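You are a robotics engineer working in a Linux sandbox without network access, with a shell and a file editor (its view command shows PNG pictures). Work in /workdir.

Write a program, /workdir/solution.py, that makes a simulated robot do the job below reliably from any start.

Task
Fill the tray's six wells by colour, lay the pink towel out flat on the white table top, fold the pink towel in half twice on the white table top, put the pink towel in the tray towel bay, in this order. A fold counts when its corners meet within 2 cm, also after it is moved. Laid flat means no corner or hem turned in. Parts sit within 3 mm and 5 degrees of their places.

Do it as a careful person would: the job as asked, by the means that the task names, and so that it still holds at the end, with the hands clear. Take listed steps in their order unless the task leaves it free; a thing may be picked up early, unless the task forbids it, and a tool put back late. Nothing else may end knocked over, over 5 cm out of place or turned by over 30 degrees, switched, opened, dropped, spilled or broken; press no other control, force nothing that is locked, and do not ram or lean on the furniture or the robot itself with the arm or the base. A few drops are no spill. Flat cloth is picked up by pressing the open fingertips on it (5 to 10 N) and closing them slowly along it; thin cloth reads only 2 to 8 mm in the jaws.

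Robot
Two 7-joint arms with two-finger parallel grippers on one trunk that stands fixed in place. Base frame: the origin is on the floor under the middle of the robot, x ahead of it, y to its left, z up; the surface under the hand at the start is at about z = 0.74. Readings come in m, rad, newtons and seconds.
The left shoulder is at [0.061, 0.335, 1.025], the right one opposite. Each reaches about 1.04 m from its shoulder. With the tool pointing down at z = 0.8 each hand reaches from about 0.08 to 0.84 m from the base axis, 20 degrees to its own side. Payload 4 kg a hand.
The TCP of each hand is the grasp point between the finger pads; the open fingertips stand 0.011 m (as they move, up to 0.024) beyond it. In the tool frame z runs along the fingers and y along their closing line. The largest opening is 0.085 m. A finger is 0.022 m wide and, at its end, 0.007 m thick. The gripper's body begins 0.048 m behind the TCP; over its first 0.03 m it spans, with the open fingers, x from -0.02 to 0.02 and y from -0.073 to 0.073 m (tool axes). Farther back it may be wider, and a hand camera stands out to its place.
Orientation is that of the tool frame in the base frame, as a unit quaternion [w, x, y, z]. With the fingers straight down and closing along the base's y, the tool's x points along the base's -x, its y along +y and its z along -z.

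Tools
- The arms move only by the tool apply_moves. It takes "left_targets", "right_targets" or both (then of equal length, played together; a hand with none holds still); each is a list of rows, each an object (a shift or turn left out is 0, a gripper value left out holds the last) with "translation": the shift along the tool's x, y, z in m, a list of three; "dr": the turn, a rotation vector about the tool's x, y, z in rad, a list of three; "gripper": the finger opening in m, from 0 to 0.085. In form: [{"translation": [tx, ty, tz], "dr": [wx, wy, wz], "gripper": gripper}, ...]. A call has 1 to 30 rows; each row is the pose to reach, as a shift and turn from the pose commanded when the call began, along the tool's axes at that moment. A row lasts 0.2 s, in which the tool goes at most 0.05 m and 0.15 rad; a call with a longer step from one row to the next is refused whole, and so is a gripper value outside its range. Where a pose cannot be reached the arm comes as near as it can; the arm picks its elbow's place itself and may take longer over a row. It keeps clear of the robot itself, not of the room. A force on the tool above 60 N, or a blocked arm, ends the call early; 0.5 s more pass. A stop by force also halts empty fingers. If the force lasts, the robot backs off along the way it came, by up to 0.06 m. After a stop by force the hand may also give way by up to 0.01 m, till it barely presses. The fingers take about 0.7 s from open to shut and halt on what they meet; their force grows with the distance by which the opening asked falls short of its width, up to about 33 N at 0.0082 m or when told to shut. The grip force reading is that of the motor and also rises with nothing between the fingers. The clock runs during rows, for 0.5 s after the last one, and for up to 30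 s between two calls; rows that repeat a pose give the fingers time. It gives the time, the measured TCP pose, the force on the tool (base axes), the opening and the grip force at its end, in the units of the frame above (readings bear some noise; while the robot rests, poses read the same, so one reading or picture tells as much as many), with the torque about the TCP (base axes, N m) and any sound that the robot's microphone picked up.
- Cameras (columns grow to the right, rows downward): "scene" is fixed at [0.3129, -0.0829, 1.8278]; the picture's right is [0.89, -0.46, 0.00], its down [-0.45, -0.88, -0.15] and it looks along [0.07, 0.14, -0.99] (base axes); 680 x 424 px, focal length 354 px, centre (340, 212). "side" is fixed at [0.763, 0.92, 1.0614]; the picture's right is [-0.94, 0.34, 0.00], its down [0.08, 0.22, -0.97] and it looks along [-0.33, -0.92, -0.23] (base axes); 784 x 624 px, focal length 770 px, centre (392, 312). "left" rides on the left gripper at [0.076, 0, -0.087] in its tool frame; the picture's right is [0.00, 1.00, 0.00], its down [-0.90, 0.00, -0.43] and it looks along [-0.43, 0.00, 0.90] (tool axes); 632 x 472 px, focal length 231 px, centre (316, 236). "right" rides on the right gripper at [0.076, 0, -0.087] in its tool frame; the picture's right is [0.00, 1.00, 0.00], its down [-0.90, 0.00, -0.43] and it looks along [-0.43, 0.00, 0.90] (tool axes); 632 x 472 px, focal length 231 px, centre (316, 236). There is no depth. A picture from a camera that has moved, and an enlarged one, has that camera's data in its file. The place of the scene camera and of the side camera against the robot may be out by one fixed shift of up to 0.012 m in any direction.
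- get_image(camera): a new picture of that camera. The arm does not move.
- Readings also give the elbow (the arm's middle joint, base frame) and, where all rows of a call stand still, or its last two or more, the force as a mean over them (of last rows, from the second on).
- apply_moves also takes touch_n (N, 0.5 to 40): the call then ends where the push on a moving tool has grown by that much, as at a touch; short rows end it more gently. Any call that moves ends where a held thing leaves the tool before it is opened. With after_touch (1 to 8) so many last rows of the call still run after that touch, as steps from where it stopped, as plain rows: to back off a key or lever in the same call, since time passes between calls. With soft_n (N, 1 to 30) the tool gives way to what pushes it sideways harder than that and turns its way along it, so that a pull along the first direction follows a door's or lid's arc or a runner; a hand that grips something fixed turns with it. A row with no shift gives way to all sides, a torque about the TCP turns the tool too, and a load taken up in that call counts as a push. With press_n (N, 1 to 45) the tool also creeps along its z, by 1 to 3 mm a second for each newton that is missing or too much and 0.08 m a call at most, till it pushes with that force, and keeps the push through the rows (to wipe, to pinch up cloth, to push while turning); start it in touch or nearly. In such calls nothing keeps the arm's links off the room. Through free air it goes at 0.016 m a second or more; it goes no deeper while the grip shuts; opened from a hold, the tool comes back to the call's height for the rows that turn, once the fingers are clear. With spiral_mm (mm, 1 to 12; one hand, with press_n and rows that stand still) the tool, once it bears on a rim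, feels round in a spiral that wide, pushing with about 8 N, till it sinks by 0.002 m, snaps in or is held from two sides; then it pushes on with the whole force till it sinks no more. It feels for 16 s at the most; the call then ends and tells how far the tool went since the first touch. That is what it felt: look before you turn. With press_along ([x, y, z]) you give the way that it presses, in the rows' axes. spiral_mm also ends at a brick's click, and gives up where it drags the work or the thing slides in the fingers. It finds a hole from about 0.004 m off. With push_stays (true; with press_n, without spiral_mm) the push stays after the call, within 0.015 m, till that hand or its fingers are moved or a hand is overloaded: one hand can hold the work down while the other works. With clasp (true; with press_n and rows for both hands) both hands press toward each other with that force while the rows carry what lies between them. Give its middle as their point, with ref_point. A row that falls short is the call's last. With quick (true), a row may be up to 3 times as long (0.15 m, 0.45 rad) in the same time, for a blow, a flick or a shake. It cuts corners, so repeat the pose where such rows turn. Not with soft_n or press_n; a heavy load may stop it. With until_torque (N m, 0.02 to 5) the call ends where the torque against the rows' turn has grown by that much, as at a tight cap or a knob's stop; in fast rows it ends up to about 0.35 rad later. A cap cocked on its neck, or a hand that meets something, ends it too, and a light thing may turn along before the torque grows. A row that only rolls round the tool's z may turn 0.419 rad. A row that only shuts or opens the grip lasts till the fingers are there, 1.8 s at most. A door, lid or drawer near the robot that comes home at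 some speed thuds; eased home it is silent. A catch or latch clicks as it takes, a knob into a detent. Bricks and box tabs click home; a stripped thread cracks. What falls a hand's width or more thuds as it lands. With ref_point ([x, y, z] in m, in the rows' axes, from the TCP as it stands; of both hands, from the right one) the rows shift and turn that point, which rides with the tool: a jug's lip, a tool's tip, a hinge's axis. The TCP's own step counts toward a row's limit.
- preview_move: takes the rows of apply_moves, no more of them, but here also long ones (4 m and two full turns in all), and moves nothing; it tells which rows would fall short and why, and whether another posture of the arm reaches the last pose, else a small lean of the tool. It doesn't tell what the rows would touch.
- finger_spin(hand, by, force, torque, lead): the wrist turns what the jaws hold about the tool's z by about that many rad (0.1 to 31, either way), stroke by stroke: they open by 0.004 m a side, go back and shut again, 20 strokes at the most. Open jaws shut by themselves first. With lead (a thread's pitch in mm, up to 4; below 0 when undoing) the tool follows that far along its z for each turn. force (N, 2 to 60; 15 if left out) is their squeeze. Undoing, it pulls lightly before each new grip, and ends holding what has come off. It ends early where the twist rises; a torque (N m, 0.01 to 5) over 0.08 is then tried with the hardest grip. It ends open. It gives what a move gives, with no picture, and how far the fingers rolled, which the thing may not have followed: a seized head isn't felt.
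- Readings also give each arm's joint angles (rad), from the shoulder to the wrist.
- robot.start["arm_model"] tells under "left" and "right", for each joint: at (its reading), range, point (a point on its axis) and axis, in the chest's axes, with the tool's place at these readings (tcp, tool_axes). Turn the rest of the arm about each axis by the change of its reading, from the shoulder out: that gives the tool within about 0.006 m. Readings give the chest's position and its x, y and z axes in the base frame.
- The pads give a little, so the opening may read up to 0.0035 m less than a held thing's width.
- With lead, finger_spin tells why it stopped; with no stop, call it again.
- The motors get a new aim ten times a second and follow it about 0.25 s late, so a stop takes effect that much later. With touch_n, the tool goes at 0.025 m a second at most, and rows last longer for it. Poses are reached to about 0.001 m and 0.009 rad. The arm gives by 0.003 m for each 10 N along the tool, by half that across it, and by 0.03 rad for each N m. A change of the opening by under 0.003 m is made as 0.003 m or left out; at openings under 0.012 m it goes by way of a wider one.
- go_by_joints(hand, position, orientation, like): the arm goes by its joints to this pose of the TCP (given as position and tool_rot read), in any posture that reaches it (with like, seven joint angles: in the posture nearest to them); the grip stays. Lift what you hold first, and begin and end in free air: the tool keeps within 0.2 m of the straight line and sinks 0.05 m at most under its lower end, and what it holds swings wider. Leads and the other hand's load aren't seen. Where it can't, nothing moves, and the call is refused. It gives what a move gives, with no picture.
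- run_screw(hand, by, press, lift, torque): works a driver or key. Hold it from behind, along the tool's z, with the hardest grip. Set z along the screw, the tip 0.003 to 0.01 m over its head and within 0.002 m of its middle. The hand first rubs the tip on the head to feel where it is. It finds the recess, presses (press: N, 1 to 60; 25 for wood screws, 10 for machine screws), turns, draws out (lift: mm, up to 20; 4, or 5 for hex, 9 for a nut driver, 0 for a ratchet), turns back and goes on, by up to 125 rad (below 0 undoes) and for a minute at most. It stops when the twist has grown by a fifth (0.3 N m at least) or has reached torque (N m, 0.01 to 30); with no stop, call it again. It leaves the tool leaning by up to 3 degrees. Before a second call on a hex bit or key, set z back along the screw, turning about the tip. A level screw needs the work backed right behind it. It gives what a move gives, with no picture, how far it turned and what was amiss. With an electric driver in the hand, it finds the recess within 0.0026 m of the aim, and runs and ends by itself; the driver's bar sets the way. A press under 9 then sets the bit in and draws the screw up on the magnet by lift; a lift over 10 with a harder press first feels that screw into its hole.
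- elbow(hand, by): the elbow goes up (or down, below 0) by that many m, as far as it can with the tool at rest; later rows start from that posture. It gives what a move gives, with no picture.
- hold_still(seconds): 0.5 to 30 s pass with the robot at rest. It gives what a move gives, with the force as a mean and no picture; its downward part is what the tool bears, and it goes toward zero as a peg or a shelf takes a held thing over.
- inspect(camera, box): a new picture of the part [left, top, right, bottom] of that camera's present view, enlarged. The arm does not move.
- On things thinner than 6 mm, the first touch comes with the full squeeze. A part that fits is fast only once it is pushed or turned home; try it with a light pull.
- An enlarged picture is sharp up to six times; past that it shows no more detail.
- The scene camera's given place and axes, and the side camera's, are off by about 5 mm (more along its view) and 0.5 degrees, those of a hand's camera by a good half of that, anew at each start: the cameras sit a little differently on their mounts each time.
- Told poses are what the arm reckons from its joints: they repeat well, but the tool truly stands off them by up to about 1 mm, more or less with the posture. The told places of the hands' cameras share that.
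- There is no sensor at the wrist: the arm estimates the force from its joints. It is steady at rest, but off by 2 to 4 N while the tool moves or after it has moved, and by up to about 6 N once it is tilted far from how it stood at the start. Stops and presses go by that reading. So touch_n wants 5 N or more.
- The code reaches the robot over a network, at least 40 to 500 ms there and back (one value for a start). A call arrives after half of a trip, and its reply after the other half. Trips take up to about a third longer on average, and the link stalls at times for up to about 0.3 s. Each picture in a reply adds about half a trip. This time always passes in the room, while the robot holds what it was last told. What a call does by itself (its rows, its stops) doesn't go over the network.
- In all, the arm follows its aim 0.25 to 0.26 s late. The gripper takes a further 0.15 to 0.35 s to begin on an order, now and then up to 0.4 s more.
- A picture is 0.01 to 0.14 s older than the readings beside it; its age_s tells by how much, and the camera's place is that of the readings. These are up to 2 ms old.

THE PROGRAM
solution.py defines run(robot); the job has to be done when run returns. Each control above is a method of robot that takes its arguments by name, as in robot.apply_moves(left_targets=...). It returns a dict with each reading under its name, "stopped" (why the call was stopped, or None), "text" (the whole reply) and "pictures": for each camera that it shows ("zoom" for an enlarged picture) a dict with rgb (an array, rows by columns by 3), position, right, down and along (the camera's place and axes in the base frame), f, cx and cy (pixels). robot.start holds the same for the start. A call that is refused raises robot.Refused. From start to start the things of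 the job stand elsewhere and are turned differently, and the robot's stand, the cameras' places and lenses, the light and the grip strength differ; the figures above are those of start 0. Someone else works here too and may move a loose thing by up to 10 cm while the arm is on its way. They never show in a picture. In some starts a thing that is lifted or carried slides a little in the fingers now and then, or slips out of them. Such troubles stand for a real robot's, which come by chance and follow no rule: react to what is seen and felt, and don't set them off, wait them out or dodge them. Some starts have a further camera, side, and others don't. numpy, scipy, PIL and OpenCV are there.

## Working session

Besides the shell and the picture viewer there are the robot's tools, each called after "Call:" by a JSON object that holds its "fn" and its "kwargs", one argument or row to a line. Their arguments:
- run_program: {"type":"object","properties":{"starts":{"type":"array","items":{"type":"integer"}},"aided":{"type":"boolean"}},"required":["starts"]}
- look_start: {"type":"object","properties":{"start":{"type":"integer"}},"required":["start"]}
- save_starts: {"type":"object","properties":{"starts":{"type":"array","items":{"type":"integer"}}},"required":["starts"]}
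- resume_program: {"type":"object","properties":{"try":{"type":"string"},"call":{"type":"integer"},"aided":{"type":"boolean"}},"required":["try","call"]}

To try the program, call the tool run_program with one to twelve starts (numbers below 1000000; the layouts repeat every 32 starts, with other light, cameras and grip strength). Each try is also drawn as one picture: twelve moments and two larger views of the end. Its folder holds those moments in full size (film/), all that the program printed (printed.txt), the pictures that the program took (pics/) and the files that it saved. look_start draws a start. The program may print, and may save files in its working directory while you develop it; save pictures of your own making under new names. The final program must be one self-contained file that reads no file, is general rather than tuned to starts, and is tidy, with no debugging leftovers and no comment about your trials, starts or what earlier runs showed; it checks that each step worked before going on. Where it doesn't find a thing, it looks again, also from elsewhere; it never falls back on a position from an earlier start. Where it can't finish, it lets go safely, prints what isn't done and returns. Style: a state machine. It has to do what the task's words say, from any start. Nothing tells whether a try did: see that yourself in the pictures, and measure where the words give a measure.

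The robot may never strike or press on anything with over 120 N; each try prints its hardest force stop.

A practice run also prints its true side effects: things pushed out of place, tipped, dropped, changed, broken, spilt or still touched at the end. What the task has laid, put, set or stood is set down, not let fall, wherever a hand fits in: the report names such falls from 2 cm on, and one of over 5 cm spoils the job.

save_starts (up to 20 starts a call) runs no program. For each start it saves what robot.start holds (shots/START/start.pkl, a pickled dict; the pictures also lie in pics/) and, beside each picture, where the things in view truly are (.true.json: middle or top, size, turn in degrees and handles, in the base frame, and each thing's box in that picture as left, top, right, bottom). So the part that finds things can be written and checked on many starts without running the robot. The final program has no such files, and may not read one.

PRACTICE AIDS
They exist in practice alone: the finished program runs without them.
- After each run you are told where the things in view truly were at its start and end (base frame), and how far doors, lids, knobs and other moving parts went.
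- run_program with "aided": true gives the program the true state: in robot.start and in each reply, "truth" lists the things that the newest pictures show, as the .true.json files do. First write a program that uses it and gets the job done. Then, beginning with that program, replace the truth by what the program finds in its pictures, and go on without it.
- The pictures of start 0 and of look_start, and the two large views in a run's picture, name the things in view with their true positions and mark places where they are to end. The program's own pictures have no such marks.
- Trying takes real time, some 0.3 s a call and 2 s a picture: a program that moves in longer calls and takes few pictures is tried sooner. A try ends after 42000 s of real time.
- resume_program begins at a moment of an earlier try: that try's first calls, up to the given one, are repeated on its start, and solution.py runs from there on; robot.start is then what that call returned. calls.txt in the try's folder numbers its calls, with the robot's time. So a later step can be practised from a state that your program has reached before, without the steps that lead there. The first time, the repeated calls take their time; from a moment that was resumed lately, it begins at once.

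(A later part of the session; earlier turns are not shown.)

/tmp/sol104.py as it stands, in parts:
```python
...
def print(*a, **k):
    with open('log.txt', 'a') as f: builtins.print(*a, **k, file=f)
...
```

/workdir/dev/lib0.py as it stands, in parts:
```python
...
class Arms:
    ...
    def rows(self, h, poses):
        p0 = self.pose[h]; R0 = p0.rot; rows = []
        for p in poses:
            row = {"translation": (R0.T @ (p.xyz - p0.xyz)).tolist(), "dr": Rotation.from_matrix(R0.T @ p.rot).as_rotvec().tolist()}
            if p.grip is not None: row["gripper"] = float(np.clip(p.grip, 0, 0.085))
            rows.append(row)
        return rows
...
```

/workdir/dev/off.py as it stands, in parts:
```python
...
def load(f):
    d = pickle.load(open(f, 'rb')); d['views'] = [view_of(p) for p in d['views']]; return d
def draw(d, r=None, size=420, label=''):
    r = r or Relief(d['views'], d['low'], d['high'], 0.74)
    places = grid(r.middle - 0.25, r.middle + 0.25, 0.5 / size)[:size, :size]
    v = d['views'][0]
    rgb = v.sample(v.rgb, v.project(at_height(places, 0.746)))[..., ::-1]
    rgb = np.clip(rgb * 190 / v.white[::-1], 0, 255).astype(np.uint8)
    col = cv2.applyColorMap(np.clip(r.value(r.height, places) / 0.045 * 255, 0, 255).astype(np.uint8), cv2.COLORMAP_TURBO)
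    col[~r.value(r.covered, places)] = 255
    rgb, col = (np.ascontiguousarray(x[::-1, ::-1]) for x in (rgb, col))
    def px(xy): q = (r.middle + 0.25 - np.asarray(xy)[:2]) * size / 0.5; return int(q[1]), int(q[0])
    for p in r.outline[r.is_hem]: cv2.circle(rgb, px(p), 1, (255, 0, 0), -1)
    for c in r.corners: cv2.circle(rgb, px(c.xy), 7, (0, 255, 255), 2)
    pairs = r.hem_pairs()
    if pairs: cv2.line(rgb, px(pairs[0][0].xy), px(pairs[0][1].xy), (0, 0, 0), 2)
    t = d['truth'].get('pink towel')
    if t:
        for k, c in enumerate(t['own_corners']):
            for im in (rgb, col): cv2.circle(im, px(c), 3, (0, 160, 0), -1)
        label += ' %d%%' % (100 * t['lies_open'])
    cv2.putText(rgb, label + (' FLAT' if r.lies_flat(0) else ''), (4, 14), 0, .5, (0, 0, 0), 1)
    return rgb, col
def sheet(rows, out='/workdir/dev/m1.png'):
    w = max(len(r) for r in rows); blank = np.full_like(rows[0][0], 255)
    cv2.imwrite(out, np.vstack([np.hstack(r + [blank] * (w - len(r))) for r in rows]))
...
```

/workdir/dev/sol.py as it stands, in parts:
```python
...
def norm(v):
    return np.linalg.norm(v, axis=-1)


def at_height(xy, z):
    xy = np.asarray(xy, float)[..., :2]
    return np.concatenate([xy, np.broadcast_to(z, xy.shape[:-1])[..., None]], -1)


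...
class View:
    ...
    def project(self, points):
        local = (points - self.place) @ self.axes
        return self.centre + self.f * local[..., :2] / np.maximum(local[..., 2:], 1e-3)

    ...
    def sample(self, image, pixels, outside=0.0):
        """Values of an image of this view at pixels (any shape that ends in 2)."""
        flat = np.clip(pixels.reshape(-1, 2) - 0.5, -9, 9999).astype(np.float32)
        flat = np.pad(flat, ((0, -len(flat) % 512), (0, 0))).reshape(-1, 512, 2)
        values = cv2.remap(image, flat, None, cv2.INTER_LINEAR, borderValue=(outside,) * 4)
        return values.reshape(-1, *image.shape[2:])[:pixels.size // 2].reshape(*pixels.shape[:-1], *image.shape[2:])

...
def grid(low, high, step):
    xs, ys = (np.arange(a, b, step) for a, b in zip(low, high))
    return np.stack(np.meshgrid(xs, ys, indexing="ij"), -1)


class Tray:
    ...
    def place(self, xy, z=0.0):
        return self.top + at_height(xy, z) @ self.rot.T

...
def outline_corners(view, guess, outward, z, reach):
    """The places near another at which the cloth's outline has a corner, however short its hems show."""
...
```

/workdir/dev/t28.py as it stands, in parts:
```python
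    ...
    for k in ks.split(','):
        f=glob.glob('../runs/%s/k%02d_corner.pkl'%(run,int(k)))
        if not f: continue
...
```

```bash
cd /workdir/runs; for d in 105_*; do echo "== $d"; grep -E "^T |^BAY|in bay|Traceback" $d/log.txt; done
```

```text
== 105_start116
T 1 F s59 lat1.0 z33 gap 13 | -0, 10  10,  9  11,  6  =>  gap  9 |  1,  4  -0,  3   9,  4  w 14.4 12.5 12.2 0.26
T 2   s59 lat0.0 z22 gap  9 |  1,  4  -0,  3   9,  4  =>  gap 12 |  2, -2  -5,  1   7,  4  w 15.2 12.5 12.2 0.25
T 3   s59 lat1.0 z22 gap 12 |  2, -2  -5,  1   7,  4  =>  gap 16 | -1, -4 -12,  2   4,  3  w 16.0 12.2 11.8 0.25
T 4   s59 lat1.0 z33 gap 16 | -1, -4 -12,  2   4,  3  =>  gap 19 |  1, -8 -16,  0   3,  4  w 16.3 14.1 13.7 0.25
T 5   s66 lat0.0 z22 gap 19 |  1, -8 -16,  0   3,  4  =>  gap 24 |-19, -4 -16,  1   3,  5  w 16.3 12.5 12.2 0.25
BAY before gap 24 |-19, -4 -16,  1   3,  5
[1092.3] in bay [84.813  88.4812] [-1.7501 -4.5608]
BAY after gap 30 |-25, -1 -17,  2   4,  4
T 7 F s59 lat0.0 z22 gap 16 |  3,  5   9,  3  13, -7  =>  gap 15 |  0,  1   1, -1  12, -9  w 13.7 11.8 10.6 0.26
T 8   s66 lat1.0 z33 gap 15 |  0,  1   1, -1  12, -9  =>  gap 15 | -0, -1   8, -6  11,-10  w 15.6 12.2 11.8 0.26
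T 9   s59 lat0.0 z22 gap 15 | -0, -1   8, -6  11,-10  =>  gap  9 | -2, -5  -3, -6   4, -8  w 17.1 12.9 12.5 0.25
T 10   s66 lat1.0 z22 gap  9 | -2, -5  -3, -6   4, -8  =>  gap  9 |  1, -9  -4, -8   2, -6  w 13.7 12.9 12.5 0.25
T 11   s59 lat1.0 z22 gap  9 |  1, -9  -4, -8   2, -6  =>  gap 14 |  8,-11  -2, -8   6, -7  w 14.1 13.3 13.3 0.25
BAY before gap 14 |  8,-11  -2, -8   6, -7
[1781.2] in bay [94.1404 82.662 ] [-8.93    0.0583]
BAY after gap 12 | -0,-12  -5, -9   7, -7
== 105_start117
T 1 F s66 lat1.0 z33 gap 14 |  4,  2  12, -1  13, -6  =>  gap 14 | -2,  2  11, -2   8, -4  w 13.2 10.7 10.7 0.26
T 2   s59 lat0.0 z33 gap 14 | -2,  2  11, -2   8, -4  =>  gap 19 | -6,  3  11, -3   4, -3  w 15.5 12.7 12.7 0.26
T 3   s66 lat1.0 z33 gap 19 | -6,  3  11, -3   4, -3  =>  gap 20 | -6,  0  13, -7   2, -3  w 16.8 15.2 14.7 0.26
T 4   s59 lat1.0 z33 gap 20 | -6,  0  13, -7   2, -3  =>  gap 23 | -6, -1  15,-11   3, -2  w 13.5 12.0 11.2 0.26
T 5   s66 lat0.0 z22 gap 23 | -6, -1  15,-11   3, -2  =>  gap 24 | -5, -2  17,-12   2, -2  w 14.0 12.0 11.5 0.27
BAY before gap 24 | -5, -2  17,-12   2, -2
[1095.3] in bay [92.7921 93.9022] [-7.4101  8.3965]
BAY after gap 22 | -1, -5  19,-12   2, -2
T 7 F s59 lat0.0 z22 gap 16 |  5,  1  15, -3  15, -3  =>  gap 22 |  7, -5  20, -8  15, -6  w 16.0 12.5 11.5 0.26
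T 8   s66 lat1.0 z33 gap 22 |  7, -5  20, -8  15, -6  =>  gap 24 | 10, -3  23, -7  18, -6  w 15.5 12.0 11.2 0.27
T 9   s66 lat0.0 z22 gap 24 | 10, -3  23, -7  18, -6  =>  gap 25 | 10, -6  23, -9  12, -7  w 14.7 11.5 11.2 0.26
T 10   s59 lat1.0 z33 gap 25 | 10, -6  23, -9  12, -7  =>  gap 23 | -4, -3  19,-10   9, -6  w 14.0 11.5 11.5 0.26
T 11   s66 lat0.0 z33 gap 23 | -4, -3  19,-10   9, -6  =>  gap 22 | -3, -5  18,-11   6, -6  w 14.0 12.5 12.0 0.27
BAY before gap 22 | -3, -5  18,-11   6, -6
[1840.2] in bay [92.3538 96.2402] [-3.1737  8.0656]
BAY after gap 22 | -4, -4  17,-11   3, -5
== 105_start118
T 1 F s66 lat0.0 z22 gap 15 |  5,  5  13,  4  13,  8  =>  gap 13 |  1,  2  13,  0   8,  5  w 22.8 13.5 12.9 0.26
T 2   s59 lat0.0 z33 gap 13 |  1,  2  13,  0   8,  5  =>  gap 16 | -5,  2  10, -3   6,  5  w 20.5 12.9 11.9 0.25
T 3   s59 lat0.0 z22 gap 16 | -5,  2  10, -3   6,  5  =>  gap 16 | -4, -0  11, -5   4,  2  w 18.8 13.2 12.5 0.26
T 4   s59 lat0.0 z22 gap 16 | -4, -0  11, -5   4,  2  =>  gap 17 | -4,  1  12, -4   4,  3  w 19.1 13.2 12.9 0.26
T 5   s59 lat0.0 z33 gap 17 | -4,  1  12, -4   4,  3  =>  gap 20 | -5,  1  14, -5   5,  4  w 17.5 15.2 15.2 0.26
BAY before gap 20 | -5,  1  14, -5   5,  4
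[ 920.3] in bay [86.6189 94.9534] [-1.5567  9.0175]
BAY after gap 23 | -6,  3  15, -5   4,  3
T 7 F s66 lat0.0 z22 gap 18 |  5,  4  11,  2  17, -7  =>  gap 17 |  1,  3  -3,  0  13, -7  w 18.8 13.5 12.9 0.26
T 8   s66 lat1.0 z33 gap 17 |  1,  3  -3,  0  13, -7  =>  gap 16 | -2,  0  -6, -3  10, -9  w 20.5 15.2 14.9 0.26
T 9   s59 lat0.0 z33 gap 16 | -2,  0  -6, -3  10, -9  =>  gap 20 |  4, -5  -9, -3  10, -8  w 20.5 13.5 12.9 0.26
T 10   s59 lat1.0 z33 gap 20 |  4, -5  -9, -3  10, -8  =>  gap 13 | -0, -8  -2, -5  10, -7  w 22.4 13.9 13.2 0.25
BAY before gap 13 | -0, -8  -2, -5  10, -7
[2065.8] in bay [94.2175 91.9532] [-5.6518  9.6935]
BAY after gap 16 |  6,-14   4,-11  11, -8
== 105_start119
T 1 F s59 lat1.0 z33 gap 12 |  2,  6  10,  4  11,  5  =>  gap 16 |  4, -1  15, -6  12, -0  w 16.0 12.2 11.9 0.27
T 2   s66 lat1.0 z22 gap 16 |  4, -1  15, -6  12, -0  =>  gap 19 | -4,  0  11,-12   7,  0  w 13.9 11.9 11.6 0.27
T 3   s59 lat0.0 z33 gap 19 | -4,  0  11,-12   7,  0  =>  gap 24 | -9,  2  10,-13   4, -0  w 16.3 12.2 11.9 0.25
T 4   s66 lat0.0 z22 gap 24 | -9,  2  10,-13   4, -0  =>  gap 24 | -5,  1  13,-15   2,  3  w 16.0 12.9 12.2 0.27
T 5   s59 lat1.0 z22 gap 24 | -5,  1  13,-15   2,  3  =>  gap 26 | -6, -2  12,-20   1,  3  w 15.0 12.2 11.9 0.25
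BAY before gap 26 | -6, -2  12,-20   1,  3
[ 963.1] in bay [90.6441 93.9663] [-0.9995  9.8963]
BAY after gap 24 | -9, -6   9,-21   1,  1
T 7 F s59 lat0.0 z22 gap 15 |  3,  7  11, -1  15,  3  =>  gap 18 |  2,  7  14, -5  12,  3  w 15.6 12.9 11.9 0.27
BAY before gap 18 |  2,  7  14, -5  12,  3
[2078.8] in bay [94.6611 97.3181] [-2.1847  9.2158]
BAY after gap 25 | -6, 13  11, -5   9,  4
== 105_start120
T 1 F s59 lat0.0 z33 gap 14 |  2, 10  10,  6  12,  7  =>  gap 17 | 10,  7   3,  8  16,  5  w 18.8 14.4 11.6 0.27
T 2   s59 lat1.0 z33 gap 17 | 10,  7   3,  8  16,  5  =>  gap 17 | 12,  3  -1,  9  16,  4  w 18.0 13.6 12.8 0.27
T 3   s59 lat0.0 z22 gap 17 | 12,  3  -1,  9  16,  4  =>  gap 27 | -9, 10  -4,  9  17,  4  w 18.0 12.8 12.4 0.26
T 4   s59 lat0.0 z22 gap 27 | -9, 10  -4,  9  17,  4  =>  gap 30 |-14,  9  -5,  8  16,  5  w 17.6 13.6 12.8 0.25
T 5   s59 lat0.0 z22 gap 30 |-14,  9  -5,  8  16,  5  =>  gap 60 |-45,  9 -13, 10  15,  6  w 14.4 11.2 10.8 0.25
T 6 F s66 lat0.0 z22 gap 15 |  4,  4  13,  7  10,  7  =>  gap 12 |  2,  1  12,  3   9,  3  w 17.6 12.8 12.0 0.26
T 7   s59 lat0.0 z33 gap 12 |  2,  1  12,  3   9,  3  =>  gap 16 | -9,  4   7,  4   3,  5  w 18.8 13.6 13.6 0.26
T 8   s59 lat0.0 z33 gap 16 | -9,  4   7,  4   3,  5  =>  gap 19 |-12,  9   7,  6   1,  6  w 19.6 14.8 14.4 0.26
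T 9   s59 lat0.0 z33 gap 19 |-12,  9   7,  6   1,  6  =>  gap 21 |-14, 10   7,  7   1,  6  w 20.8 16.4 14.4 0.26
T 10   s59 lat1.0 z22 gap 21 |-14, 10   7,  7   1,  6  =>  gap 22 |-14, 12   7,  5   1,  6  w 20.0 15.2 13.6 0.26
BAY before gap 22 |-14, 12   7,  5   1,  6
[1909.8] in bay [93.5657 99.3582] [-3.4631 11.6527]
BAY after gap 21 |-16,  1   5,  5  -0,  6
== 105_start121
T 1 F s59 lat0.0 z22 gap 12 |  5, -1  12, -3  11,  1  =>  gap 20 |  4, -8  16,-13  12, -5  w 16.0 11.2 10.8 0.25
T 2   s59 lat0.0 z22 gap 20 |  4, -8  16,-13  12, -5  =>  gap 21 | -0, -8  13,-17   5, -5  w 17.5 13.3 12.7 0.25
T 3   s59 lat0.0 z22 gap 21 | -0, -8  13,-17   5, -5  =>  gap 23 | -1, -9  12,-19   4, -1  w 17.5 12.7 12.0 0.25
T 4   s59 lat0.0 z22 gap 23 | -1, -9  12,-19   4, -1  =>  gap 23 | -3,-10  12,-20   2,  1  w 16.4 12.3 12.0 0.26
T 5   s66 lat1.0 z33 gap 23 | -3,-10  12,-20   2,  1  =>  gap 25 | -3,-11  14,-20   4, -3  w 15.6 13.3 12.7 0.26
BAY before gap 25 | -3,-11  14,-20   4, -3
[ 970.6] in bay [86.1563 92.4901] [-1.7074  9.6858]
BAY after gap 24 | -1,-14  12,-21   3, -3
T 7 F s59 lat1.0 z22 gap 14 |  3,  3  13,  3  10,  4  =>  gap 16 | -3,  0  13, -2  10,  0  w 16.8 12.3 12.0 0.26
T 8   s66 lat0.0 z22 gap 16 | -3,  0  13, -2  10,  0  =>  gap 16 |-10,  1   6, -3   2,  4  w 16.4 12.3 11.6 0.25
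T 9   s66 lat1.0 z33 gap 16 |-10,  1   6, -3   2,  4  =>  gap 19 | -9,  2   8, -7   1,  5  w 17.9 12.3 12.0 0.26
T 10   s59 lat0.0 z22 gap 19 | -9,  2   8, -7   1,  5  =>  gap 25 |-11, -1  12,-10   0,  5  w 18.5 14.0 13.7 0.26
T 11   s66 lat1.0 z22 gap 25 |-11, -1  12,-10   0,  5  =>  gap 26 |-15,  1   7,-13   1,  1  w 12.3 10.8 10.0 0.26
BAY before gap 26 |-15,  1   7,-13   1,  1
[1886.1] in bay [ 85.3294 100.2298] [ 0.2434 12.5785]
BAY after gap 35 |-23,  3   9,-11  -1,  5
== 105_start122
T 1 F s59 lat0.0 z22 gap 15 |  5,  5  15, -4  15, -2  =>  gap 21 | -4,  2  14, -6  16, -3  w 14.4 11.3 10.3 0.26
T 2   s59 lat0.0 z33 gap 21 | -4,  2  14, -6  16, -3  =>  gap 22 |  7,  3  20, -7  21, -7  w 13.7 12.5 12.0 0.27
T 3   s59 lat1.0 z33 gap 22 |  7,  3  20, -7  21, -7  =>  gap 22 |  9,  1  20, -8  19, -9  w 15.1 12.0 11.5 0.27
T 4   s59 lat0.0 z22 gap 22 |  9,  1  20, -8  19, -9  =>  gap 23 | 14, -2  22, -8  19, -7  w 14.9 12.0 11.3 0.26
T 5   s59 lat0.0 z22 gap 23 | 14, -2  22, -8  19, -7  =>  gap 25 | 15, -5  24, -7  20, -9  w 15.6 11.3 11.3 0.26
BAY before gap 25 | 15, -5  24, -7  20, -9
[1299.1] in bay [92.1385 87.42  ] [-7.7923  2.5514]
BAY after gap 29 | 17, -9  27,-10  19, -9
T 7 F s59 lat0.0 z33 gap 19 | -5,  5   3,  3  13, -1  =>  gap 16 |  4, -1  11, -1  16, -4  w 14.4 12.5 11.5 0.26
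T 8   s66 lat0.0 z33 gap 16 |  4, -1  11, -1  16, -4  =>  gap 18 |  6, -2  14, -1  17, -5  w 15.6 13.9 13.7 0.27
T 9   s59 lat0.0 z33 gap 18 |  6, -2  14, -1  17, -5  =>  gap 16 |  6, -1  14,  0  15, -5  w 14.9 13.7 12.7 0.26
BAY before gap 16 |  6, -1  14,  0  15, -5
[2032.9] in bay [95.2368 88.8473] [-8.0595  2.3731]
BAY after gap 15 |  5, -2  15, -0   8, -4
== 105_start123
T 1 F s66 lat1.0 z33 gap 14 |  6,  8  11,  7  13,  0  =>  gap 23 | -3, 10  14,  2  17, -2  w 18.5 13.3 13.3 0.27
T 2   s59 lat1.0 z33 gap 23 | -3, 10  14,  2  17, -2  =>  gap 25 | -8,  8  13, -2  15, -3  w 18.9 13.7 13.3 0.27
T 3   s66 lat0.0 z33 gap 25 | -8,  8  13, -2  15, -3  =>  gap 28 |-12, 13  12, -1   7,  2  w 18.9 15.9 15.9 0.26
T 4   s66 lat0.0 z22 gap 28 |-12, 13  12, -1   7,  2  =>  gap 24 |-11, 14   8, -1   2,  5  w 18.1 15.5 15.2 0.27
T 5   s66 lat1.0 z33 gap 24 |-11, 14   8, -1   2,  5  =>  gap 25 |-10, 10  11, -4   1,  2  w 18.5 12.9 12.6 0.27
BAY before gap 25 |-10, 10  11, -4   1,  2
[1658.3] in bay [93.8266 87.4158] [-5.271   0.7375]
BAY after gap 26 |-12,  6  10, -8  -1,  4
== 105_start124
T 1 F s59 lat0.0 z22 gap 15 |  4, 13   9,  9  15,  3  =>  gap 21 |  6, 11  -4, 12  14,  2  w 15.6 12.9 11.3 0.26
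T 2   s59 lat0.0 z22 gap 21 |  6, 11  -4, 12  14,  2  =>  gap 24 | -5, 15 -10, 16  10,  2  w 15.2 11.5 11.3 0.26
T 3   s59 lat0.0 z33 gap 24 | -5, 15 -10, 16  10,  2  =>  gap 30 | -1, 10 -18, 16   8,  2  w 14.7 12.4 12.0 0.26
T 4   s59 lat1.0 z22 gap 30 | -1, 10 -18, 16   8,  2  =>  gap 27 | -9, 10 -18, 17   5,  4  w 16.8 12.4 12.0 0.25
T 5   s59 lat1.0 z33 gap 27 | -9, 10 -18, 17   5,  4  =>  gap 25 | -7,  7 -20, 13   3,  5  w 16.3 13.1 12.9 0.25
BAY before gap 25 | -7,  7 -20, 13   3,  5
[1864.0] in bay [88.1183 87.0552] [-5.4504 -3.2424]
BAY after gap 26 |-10,  4 -22, 13   2,  4
== 105_start125
T 1 F s66 lat0.0 z22 gap 20 |  1, 11   8,  8  14, -4  =>  gap 22 | 10,  3  -3, 11  13, -3  w 15.9 11.6 11.2 0.26
T 2   s66 lat0.0 z33 gap 22 | 10,  3  -3, 11  13, -3  =>  gap 21 | -1, 11  -7, 10  11, -1  w 15.2 11.6 11.2 0.27
T 3   s66 lat0.0 z22 gap 21 | -1, 11  -7, 10  11, -1  =>  gap 24 | -8, 13 -13, 10   8, -1  w 14.9 12.4 11.6 0.26
T 4   s59 lat1.0 z22 gap 24 | -8, 13 -13, 10   8, -1  =>  gap 29 |-22, 18 -17, 15   2,  3  w 15.6 13.2 12.4 0.26
T 5   s66 lat0.0 z22 gap 29 |-22, 18 -17, 15   2,  3  =>  gap 29 | -7, 11 -25, 12   3,  2  w 16.4 13.2 12.4 0.26
BAY before gap 29 | -7, 11 -25, 12   3,  2
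[ 805.3] in bay [91.7454 87.3024] [-7.8817 -4.4395]
BAY after gap 38 |-33, 13 -30, 14   3,  1
T 7 F s66 lat1.0 z33 gap 19 |  0, 11   8,  7  13, -4  =>  gap 22 | -1, 12   4, 11  16, -3  w 14.0 11.2 10.8 0.28
T 8   s66 lat1.0 z33 gap 22 | -1, 12   4, 11  16, -3  =>  gap 29 | -6, 17  -5, 15  15, -3  w 14.9 12.0 11.2 0.27
T 9   s66 lat1.0 z22 gap 29 | -6, 17  -5, 15  15, -3  =>  gap 35 |-23,-12 -12, 15  11, -1  w 13.6 11.6 11.2 0.26
T 10   s66 lat1.0 z33 gap 35 |-23,-12 -12, 15  11, -1  =>  gap 31 | -8, 17  -3, 13  14, -5  w 15.6 14.0 13.6 0.27
T 11   s66 lat0.0 z22 gap 31 | -8, 17  -3, 13  14, -5  =>  gap 29 | -8, 19 -10, 14  12, -3  w 14.4 12.4 11.6 0.26
BAY before gap 29 | -8, 19 -10, 14  12, -3
[1491.0] in bay [102.4354  90.7644] [-10.3024   0.5538]
BAY after gap 32 |-10, 19 -10, 13  11, -5
== 105_start126
BAY before gap 18 |  5,  7   9,  8  18, -1
[2090.3] in bay [95.3823 90.2595] [-6.3578  1.0919]
BAY after gap 21 | -1,  7   1,  5  17, -3
== 105_start127
T 1 F s66 lat0.0 z33 gap 15 |  5,  8  12, -3  15,  0  =>  gap 19 | -1,  5  13, -7  11,  1  w 15.7 11.5 11.2 0.27
T 2   s59 lat1.0 z22 gap 19 | -1,  5  13, -7  11,  1  =>  gap 15 | -3,  5   8, -6   3,  5  w 14.8 12.0 11.2 0.26
T 3   s66 lat1.0 z22 gap 15 | -3,  5   8, -6   3,  5  =>  gap 26 | -6,  1  14,-15   3,  2  w 14.8 12.0 11.5 0.27
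T 4   s66 lat1.0 z33 gap 26 | -6,  1  14,-15   3,  2  =>  gap 30 |-10,  1  15,-16   1,  2  w 14.0 12.3 12.0 0.26
T 5   s66 lat0.0 z33 gap 30 |-10,  1  15,-16   1,  2  =>  gap 45 |-24,  8  12,-18  -1,  2  w 12.9 11.2 11.2 0.27
T 6 F s59 lat1.0 z33 gap 15 |  3, -0  11, -8  13, -7  =>  gap 23 |  2, -3  17,-15  14, -9  w 15.1 12.0 11.2 0.26
T 7   s66 lat0.0 z22 gap 23 |  2, -3  17,-15  14, -9  =>  gap 23 | -4, -4  14,-17   8, -7  w 12.3 11.2 10.9 0.26
T 8   s59 lat0.0 z33 gap 23 | -4, -4  14,-17   8, -7  =>  gap 33 |-11, -0  15,-22   2, -5  w 13.2 12.0 11.5 0.26
T 9   s59 lat1.0 z22 gap 33 |-11, -0  15,-22   2, -5  =>  gap 34 |-14, -2  12,-24  -1, -5  w 14.8 12.9 13.2 0.26
T 10   s66 lat0.0 z22 gap 34 |-14, -2  12,-24  -1, -5  =>  gap 38 |-20, -1  10,-25  -0, -5  w 14.8 10.4 10.1 0.27
T 11 F s59 lat1.0 z22 gap 22 | 13,  4  16,  1  22, -4  =>  gap 21 |  9,  1  20, -1  20, -6  w 15.7 12.0 11.5 0.27
T 12   s66 lat0.0 z33 gap 21 |  9,  1  20, -1  20, -6  =>  gap 22 | 10, -2  20, -4  20, -9  w 15.1 13.2 12.9 0.26
T 13   s59 lat1.0 z33 gap 22 | 10, -2  20, -4  20, -9  =>  gap 24 | 12, -7  23, -6  22,-11  w 15.1 14.0 13.7 0.28
T 14   s66 lat1.0 z33 gap 24 | 12, -7  23, -6  22,-11  =>  gap 25 | 12, -8  24, -8  21,-11  w 17.9 13.7 12.9 0.28
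BAY before gap 25 | 12, -8  24, -8  21,-11
[2034.5] in bay [86.1901 90.8825] [-3.0631  4.4177]
BAY after gap 21 | -3, -5  18, -6  16, -7
```

```bash
cd /workdir/dev; sed -n '/^def is_square/,/^def layer_corners/p' src/50_relief.py; cat > t40.py <<'EOF'
from off import *
# slant views with truth marks: t40.py SIZE run:k,k ...
size=int(sys.argv[1]); rows=[]
for a in sys.argv[2:]:
    run,ks=a.split(':'); fs=sorted(glob.glob(f'../runs/105_start{run}/k*_slant.pkl'),key=lambda f:int(f.split('/k')[-1].split('_')[0]))
    for k in ks.split(','):
        f=[f for f in fs if pickle.load(open(f,'rb'))['n']==int(k)][0]; d=load(f)
        kk=int(f.split('/k')[-1].split('_')[0]); top=load(f.replace('k%02d_slant'%kk,'k%02d_corner'%(kk-1)))
        c={n:np.array(d['truth']['pink towel']['own_corners'][i]) for n,i in d['ids'].items()}
        row=[]
        for v,z in zip([top['views'][0]]+d['views'][:2],(0.018,0.003,0.003)):
            off=grid((-0.05,-0.05),(0.03,0.03),0.08/size)[:size,:size]; zz=0.74+d['floor']+z
            rgb=v.sample(v.rgb,v.project(at_height(d['guess']+off@d['outward'],zz)))[...,::-1]
            rgb=np.ascontiguousarray(np.clip(rgb*200/v.white[::-1],0,255).astype(np.uint8))
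            for n,p in c.items():
                q=v.place+(p-v.place)*(zz-v.place[2])/(p[2]-v.place[2]); o=(d['outward']@(q[:2]-d['guess'])+0.05)*size/0.08
                cv2.circle(rgb,(int(o[1]),int(o[0])),3,(0,160,0),-1); cv2.putText(rgb,n,(int(o[1])+3,int(o[0])-3),0,.4,(0,0,0),1)
            row.append(rgb)
        cv2.putText(row[0],f'{run}:{k}',(4,14),0,.5,(0,0,0),1); rows.append(row)
if len(rows)%2: rows.append([np.full_like(rows[0][0],255)]*3)
sheet([a+b for a,b in zip(rows[::2],rows[1::2])])
EOF
python3 t40.py 280 116:5,6 120:3,4 121:8,12 123:1,3 125:9 119:8
```

```text
def is_square(view, corner, outward, z):
    """Whether a view shows cloth inside a corner's two hems, and none outside them."""
    cell = 0.0005
    offsets = grid((-0.036, -0.036), (0.02, 0.02), cell)
    pixels = view.project(at_height(corner + offsets @ outward, z))
    beyond, margin = offsets.max(-1), 0.002 - 0.2 * np.minimum(offsets.min(-1), 0)
    amiss = np.where(view.sample(view.mask("pink"), pixels) > 0.5, beyond > margin, beyond < -margin)
    return (amiss & view.sees(pixels)).sum() * cell ** 2 < 45e-6


def outline_corners(view, guess, outward, z, reach):
    """The places near another at which the cloth's outline has a corner, however short its hems show."""
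    offsets = grid((-reach,) * 2, (reach,) * 2, 0.0004)
    pixels = view.project(at_height(guess + offsets @ outward, z))
    cloth = (view.sample(view.mask("pink"), pixels) > 0.5).astype(np.uint8)
    cloth = largest_patch(cv2.morphologyEx(cloth, cv2.MORPH_OPEN, np.ones((3, 3))))
    seen = cv2.erode(view.sees(pixels).astype(np.uint8), np.ones((25, 25)), borderValue=0) > 0
    share = np.where(cloth & seen, blurred(cloth, 3.5), 1.0)
    return list(guess + offsets[(share == cv2.erode(share, np.ones((15, 15)))) & (share < 0.42)] @ outward)


def layer_corners(view, guess, outward, z, reach):
```

View /workdir/dev/m1.png

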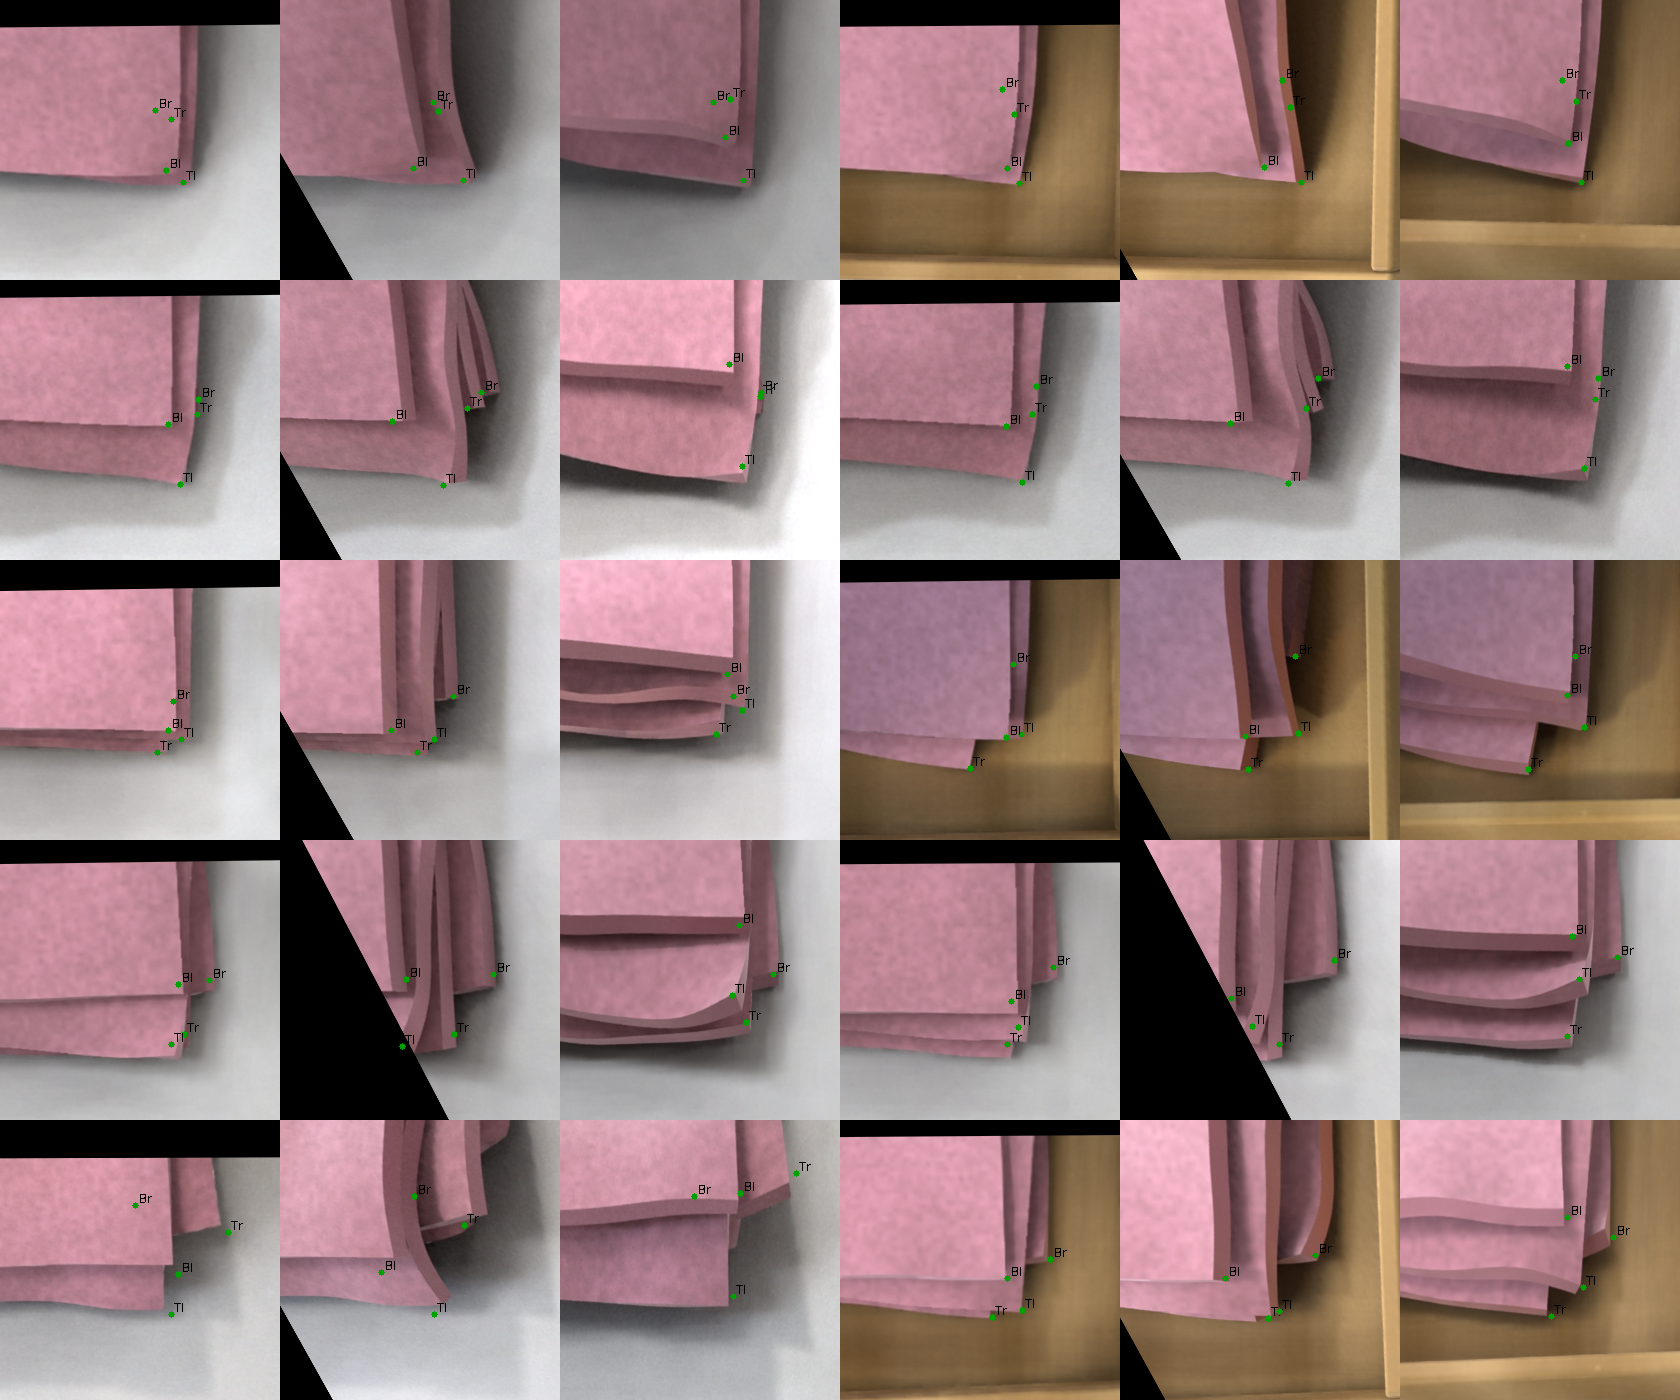

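```bash
cd /workdir/dev; cat > t41.py <<'EOF'
from off import *
from multiprocessing import Pool
def one(f):
    d=load(f); o=d['outward']; g=d['guess']
    c={n:np.array(d['truth']['pink towel']['own_corners'][i]) for n,i in d['ids'].items()}
    z=0.74+d['floor']+0.003
    loc=lambda ps:(np.array(ps).reshape(-1,2)-g)@o.T*1000
    mid=g-np.array([0.012,0.005])@o
    return dict(f=f,run=f.split('start')[1].split('/')[0],n=d['n'],floor=d['floor'],true={n:np.r_[loc(p[:2])[0],(p[2]-0.74-d['floor'])*1000] for n,p in c.items()},top=loc(d['seen']),
        far=loc(outline_corners(d['views'][0],mid,o,z,0.036)),end=loc(outline_corners(d['views'][1],mid,o,z,0.036)),
        cams=[np.r_[loc(v.place[:2])[0],(v.place[2]-0.74-d['floor'])*1000] for v in d['views']])
fs=sorted(glob.glob('../runs/105_*/k*_slant.pkl'))
with Pool(8) as p: R=p.map(one,fs)
R.sort(key=lambda r:(r['run'],r['n'])); pickle.dump(R,open('sl105.pkl','wb'))
gap=lambda a: norm(a[:,None]-a).max() if len(a) else 99
fm=lambda a:' '.join('%.0f,%.0f'%tuple(p[:2]) for p in a)
for r in R:
    t=np.array([r['true'][k] for k in ('Br','Tr','Tl','Bl')])
    if not len(r['top']): print(r['run'],r['n'],'none',gap(t[:,:2]).round()); continue
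    lo,hi=r['top'].min(0),r['top'].max(0)
    a=r['far'].copy(); a[:,1]=a[:,1].clip(lo[1],hi[1]); b=r['end'].copy(); b[:,0]=b[:,0].clip(lo[0],hi[0])
    g=[gap(t[:,:2]),gap(r['top']),gap(np.vstack([r['top'],a])),gap(np.vstack([r['top'],a,b]))]
    if g[1]<20.5: print(r['run'],r['n'],'true %.0f top %.0f +far %.0f +end %.0f'%tuple(g),'| T',' '.join('%.0f,%.0f,%.0f'%tuple(p) for p in t),'| far',fm(r['far']),'| end',fm(r['end']))
print(len(R))
EOF
python3 t41.py
```

```text
116 1 true 9 top 9 +far 9 +end 9 | T -4,2,3 -5,1,8 4,2,13 -4,-2,20 | far -4,5 4,-3 | end -0,2
116 2 true 12 top 9 +far 9 +end 9 | T -2,-4,3 -9,-1,8 4,2,11 -4,-2,19 | far -3,1 2,-1 | end -1,3 2,-3
116 3 true 16 top 6 +far 6 +end 6 | T -3,-6,3 -14,-0,8 2,2,6 -2,-2,18 | far 1,2 | end 1,3
116 4 true 19 top 5 +far 5 +end 12 | T -0,-10,3 -17,-2,8 1,2,6 -1,-2,17 | far -0,2 | end -0,2 3,-9
116 5 true 24 top 5 +far 5 +end 5 | T -21,-6,3 -18,-1,7 2,2,3 -2,-2,13 | far 0,6 | end 3,4
116 6 none 30.0
116 7 true 15 top 14 +far 15 +end 15 | T -6,5,4 -5,3,10 6,-4,13 -6,4,21 | far -6,8 4,-10 | end -2,5
116 8 true 15 top 14 +far 14 +end 14 | T -6,4,3 2,-1,9 6,-5,14 -6,5,22 | far -6,7 2,-2 5,-11 | end -2,4 1,-1
116 9 none 9.0
116 10 none 9.0
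116 11 none 14.0
116 12 none 12.0
117 1 true 14 top 13 +far 14 +end 14 | T -6,4,3 7,-0,9 4,-2,14 -4,2,20 | far -8,8 4,-0 | end -4,4 4,1
117 2 true 19 top 17 +far 18 +end 18 | T -9,5,3 9,-2,8 2,-1,14 -2,1,20 | far -10,8 6,-2 | end -6,4 6,-1
117 3 true 20 top 15 +far 20 +end 20 | T -7,2,3 12,-6,8 1,-2,14 -1,2,20 | far -10,5 9,-5 | end -5,1 10,-5
117 4 true 23 top 19 +far 24 +end 24 | T -7,-0,3 14,-10,8 2,-1,13 -2,1,20 | far -10,4 -2,-5 11,-9 | end -16,2 -6,-0 11,-9
117 5 true 24 top 20 +far 24 +end 24 | T -6,-1,3 16,-11,8 1,-1,13 -1,1,19 | far -8,3 -2,-5 13,-11 | end -4,-1 12,-10
117 11 true 22 top 20 +far 22 +end 22 | T -6,-2,3 15,-8,4 3,-3,13 -3,3,21 | far -8,2 11,-4 | end -18,4 -4,-2 14,-7
117 12 true 22 top 20 +far 53 +end 53 | T -5,-2,3 15,-8,3 2,-2,12 -2,2,21 | far -37,-6 -36,-9 -31,-11 -27,-2 -17,-11 -6,-7 -6,-4 -2,-11 16,-9 | end -16,2 -4,-3 15,-9
118 1 true 13 top 13 +far 13 +end 14 | T -3,-1,3 9,-2,11 4,3,14 -4,-3,21 | far 1,1 8,-5 13,-8 | end -0,3 8,-3
118 2 true 16 top 10 +far 17 +end 17 | T -8,-1,3 7,-5,9 3,3,13 -3,-3,20 | far -5,1 8,-5 11,-9 | end -0,3 7,-6
118 3 true 16 top 11 +far 16 +end 16 | T -6,-1,3 9,-7,10 2,1,14 -2,-1,20 | far -2,1 6,-6 13,-11 | end -2,1 9,-7
118 4 true 17 top 13 +far 18 +end 18 | T -6,-1,3 10,-6,10 2,2,13 -2,-2,20 | far -2,-0 6,-6 14,-11 | end -2,2 11,-6
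118 5 true 20 top 14 +far 20 +end 20 | T -8,-0,3 11,-6,8 2,2,13 -2,-2,20 | far -4,2 6,-6 14,-9 | end -2,1 12,-6
118 6 true 23 top 16 +far 16 +end 18 | T -8,1,3 13,-7,7 2,2,13 -2,-2,19 | far -1,-8 11,-12 | end -8,2 9,-10 9,-6
118 7 true 17 top 16 +far 16 +end 16 | T -5,7,3 -9,4,9 6,-4,14 -6,4,20 | far -2,8 10,-12 | end -1,6
118 8 true 16 top 15 +far 16 +end 16 | T -7,5,3 -10,1,9 5,-4,14 -5,4,19 | far -3,6 9,-13 | end -2,4 1,-5
118 9 true 20 top 13 +far 13 +end 13 | T -1,-1,3 -14,1,8 5,-4,12 -5,4,18 | far 2,-0 9,-10 | end -14,3 3,-2
118 10 true 13 top 14 +far 14 +end 14 | T -5,-4,3 -7,-1,8 5,-4,14 -5,4,19 | far -1,-3 10,-13 | end -15,4 -6,-1 1,-4
118 11 true 16 top 13 +far 13 +end 42 | T 1,-11,3 -1,-7,8 5,-4,15 -5,4,18 | far -8,-9 2,-16 | end -20,6 -7,-36 -6,-3 -3,-9 -2,-32
119 1 true 16 top 17 +far 17 +end 17 | T -2,-1,3 9,-5,7 6,-0,15 -6,0,22 | far -3,1 8,-7 | end 5,-3
119 2 true 19 top 17 +far 20 +end 20 | T -8,0,3 8,-12,6 4,0,13 -4,-0,21 | far -8,2 3,-8 7,-13 | end -6,2 5,-10
119 3 true 24 top 17 +far 23 +end 23 | T -11,2,3 8,-13,3 2,-0,12 -2,0,20 | far -12,5 1,-7 6,-11 | end -6,2 6,-11
119 6 none 24.0
119 7 true 18 top 16 +far 16 +end 19 | T -4,6,8 8,-7,7 6,1,11 -6,-1,23 | far -4,4 5,-5 | end -8,9 -2,3 5,-5
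120 1 true 17 top 16 +far 16 +end 16 | T 2,4,3 -5,6,9 8,2,19 -8,-2,22 | far 2,9 8,-5 | end -5,7 6,4
120 2 true 17 top 17 +far 17 +end 19 | T 4,1,3 -9,7,9 8,2,16 -8,-2,21 | far 4,5 8,-4 | end -10,7 1,4 8,1
120 3 true 27 top 17 +far 26 +end 26 | T -18,8,3 -13,7,7 8,2,9 -8,-2,20 | far -18,13 -14,8 7,3 | end 8,3
120 4 true 30 top 16 +far 29 +end 29 | T -22,7,3 -13,6,6 8,2,8 -8,-2,20 | far -22,11 -13,8 7,3 | end 7,3
120 5 true 60 top 15 +far 29 +end 29 | T -53,6,9 -21,7,3 7,3,7 -7,-3,12 | far -21,11 8,5 | end 9,4
120 6 true 12 top 13 +far 13 +end 13 | T -3,-1,3 7,1,7 5,1,15 -5,-2,23 | far -4,5 6,3 | end 8,2
120 7 true 16 top 9 +far 17 +end 17 | T -11,1,3 5,2,3 1,3,15 -1,-3,23 | far -11,7 4,5 | end 8,1
120 8 true 19 top 9 +far 20 +end 20 | T -13,6,3 6,3,3 1,3,13 -1,-3,22 | far -14,11 4,7 | end 9,3
120 9 true 21 top 9 +far 22 +end 22 | T -14,7,3 6,3,3 0,3,13 -0,-3,22 | far -15,13 4,8 | end -10,8 10,3
120 10 true 22 top 9 +far 21 +end 21 | T -15,9,3 6,2,3 0,3,12 -0,-3,21 | far -15,14 5,7 | end -10,9 9,2
120 11 true 21 top 7 +far 17 +end 17 | T -16,-2,3 5,2,3 -0,3,13 0,-3,20 | far -12,-4 4,-1 | end 2,1
121 2 none 21.0
121 7 true 16 top 13 +far 17 +end 17 | T -8,-0,3 8,-2,8 5,0,13 -5,-0,20 | far -8,2 8,-4 | end -5,1 3,-1
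121 8 none 16.0
121 9 true 19 top 14 +far 20 +end 20 | T -9,-0,3 8,-10,9 0,2,10 -0,-2,20 | far -9,1 -0,-3 9,-13 | end -8,3 3,-9
121 10 true 25 top 19 +far 23 +end 23 | T -11,-3,4 11,-13,6 0,2,9 -0,-2,19 | far -10,-2 0,-3 11,-14 | end -7,3 8,-13
121 11 none 26.0
121 12 true 35 top 17 +far 51 +end 51 | T -23,0,3 10,-13,3 -1,2,5 1,-2,16 | far -41,-31 -38,-35 -0,-1 0,-12 10,-16 | end -2,1 11,-13
122 1 true 21 top 20 +far 24 +end 24 | T -12,3,3 6,-5,11 8,-1,19 -8,1,34 | far -12,1 -8,2 8,-11 | end -10,3 -6,-2 -0,-5
122 7 true 16 top 17 +far 18 +end 18 | T -4,1,3 3,1,8 8,-2,13 -8,2,20 | far -1,2 6,-3 12,-10 | end 0,1
122 8 true 18 top 19 +far 20 +end 20 | T -2,0,3 6,1,9 9,-3,13 -8,2,20 | far 0,2 9,-2 12,-10 | end 2,2
122 9 true 16 top 17 +far 17 +end 17 | T -2,1,3 6,3,9 8,-2,14 -8,2,21 | far 2,3 10,-1 | end 4,3
122 10 true 15 top 14 +far 16 +end 16 | T 1,0,3 11,2,9 4,-2,15 -4,2,19 | far 11,-7 | end 3,1
123 5 none 25.0
123 6 true 26 top 16 +far 16 +end 18 | T -11,4,5 11,-10,4 -0,2,17 0,-2,22 | far -2,-6 9,-12 | end -16,6 -10,4 8,-9
124 1 true 21 top 15 +far 15 +end 16 | T -1,10,3 -11,11,9 7,1,7 -7,-1,20 | far -4,14 4,1 | end 3,8 6,-1
125 1 true 22 top 20 +far 20 +end 21 | T 3,5,3 -10,13,10 7,-2,11 -7,2,21 | far -1,11 2,-3 | end -11,12 7,4
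125 2 true 21 top 15 +far 16 +end 16 | T -6,12,3 -12,10,9 6,-1,9 -6,1,20 | far -10,16 -0,-1 | end -2,10 3,-1
125 3 true 24 top 19 +far 21 +end 21 | T -12,13,3 -17,11,9 4,-0,6 -4,0,18 | far -16,18 -0,1 | end -7,12 3,-0
125 5 true 29 top 13 +far 14 +end 38 | T -8,10,3 -26,11,10 2,1,5 -2,-1,16 | far -12,16 -4,4 | end -4,9 -2,-29 2,1
125 6 none 38.0
125 7 true 22 top 16 +far 21 +end 21 | T -9,13,3 -4,12,8 8,-1,11 -8,1,20 | far -12,18 -8,13 3,-3 | end -5,12 4,-2
126 1 true 21 top 19 +far 20 +end 21 | T -9,9,3 -7,7,9 8,-2,16 -8,2,21 | far -7,-1 10,-11 | end -15,7 0,-1 1,-6
127 1 true 19 top 19 +far 20 +end 20 | T -7,5,3 8,-8,7 6,0,11 -6,-0,20 | far -8,7 4,-5 | end -5,3 -0,-2 5,-10
127 2 true 15 top 11 +far 15 +end 15 | T -5,2,3 7,-8,8 1,2,9 -1,-2,18 | far -6,4 0,-2 5,-10 | end -2,1 4,-9
127 10 none 38.0
127 15 true 21 top 20 +far 53 +end 53 | T -11,-2,3 10,-3,3 8,-4,12 -8,3,23 | far -42,-10 11,-3 | end 10,-1
116
```

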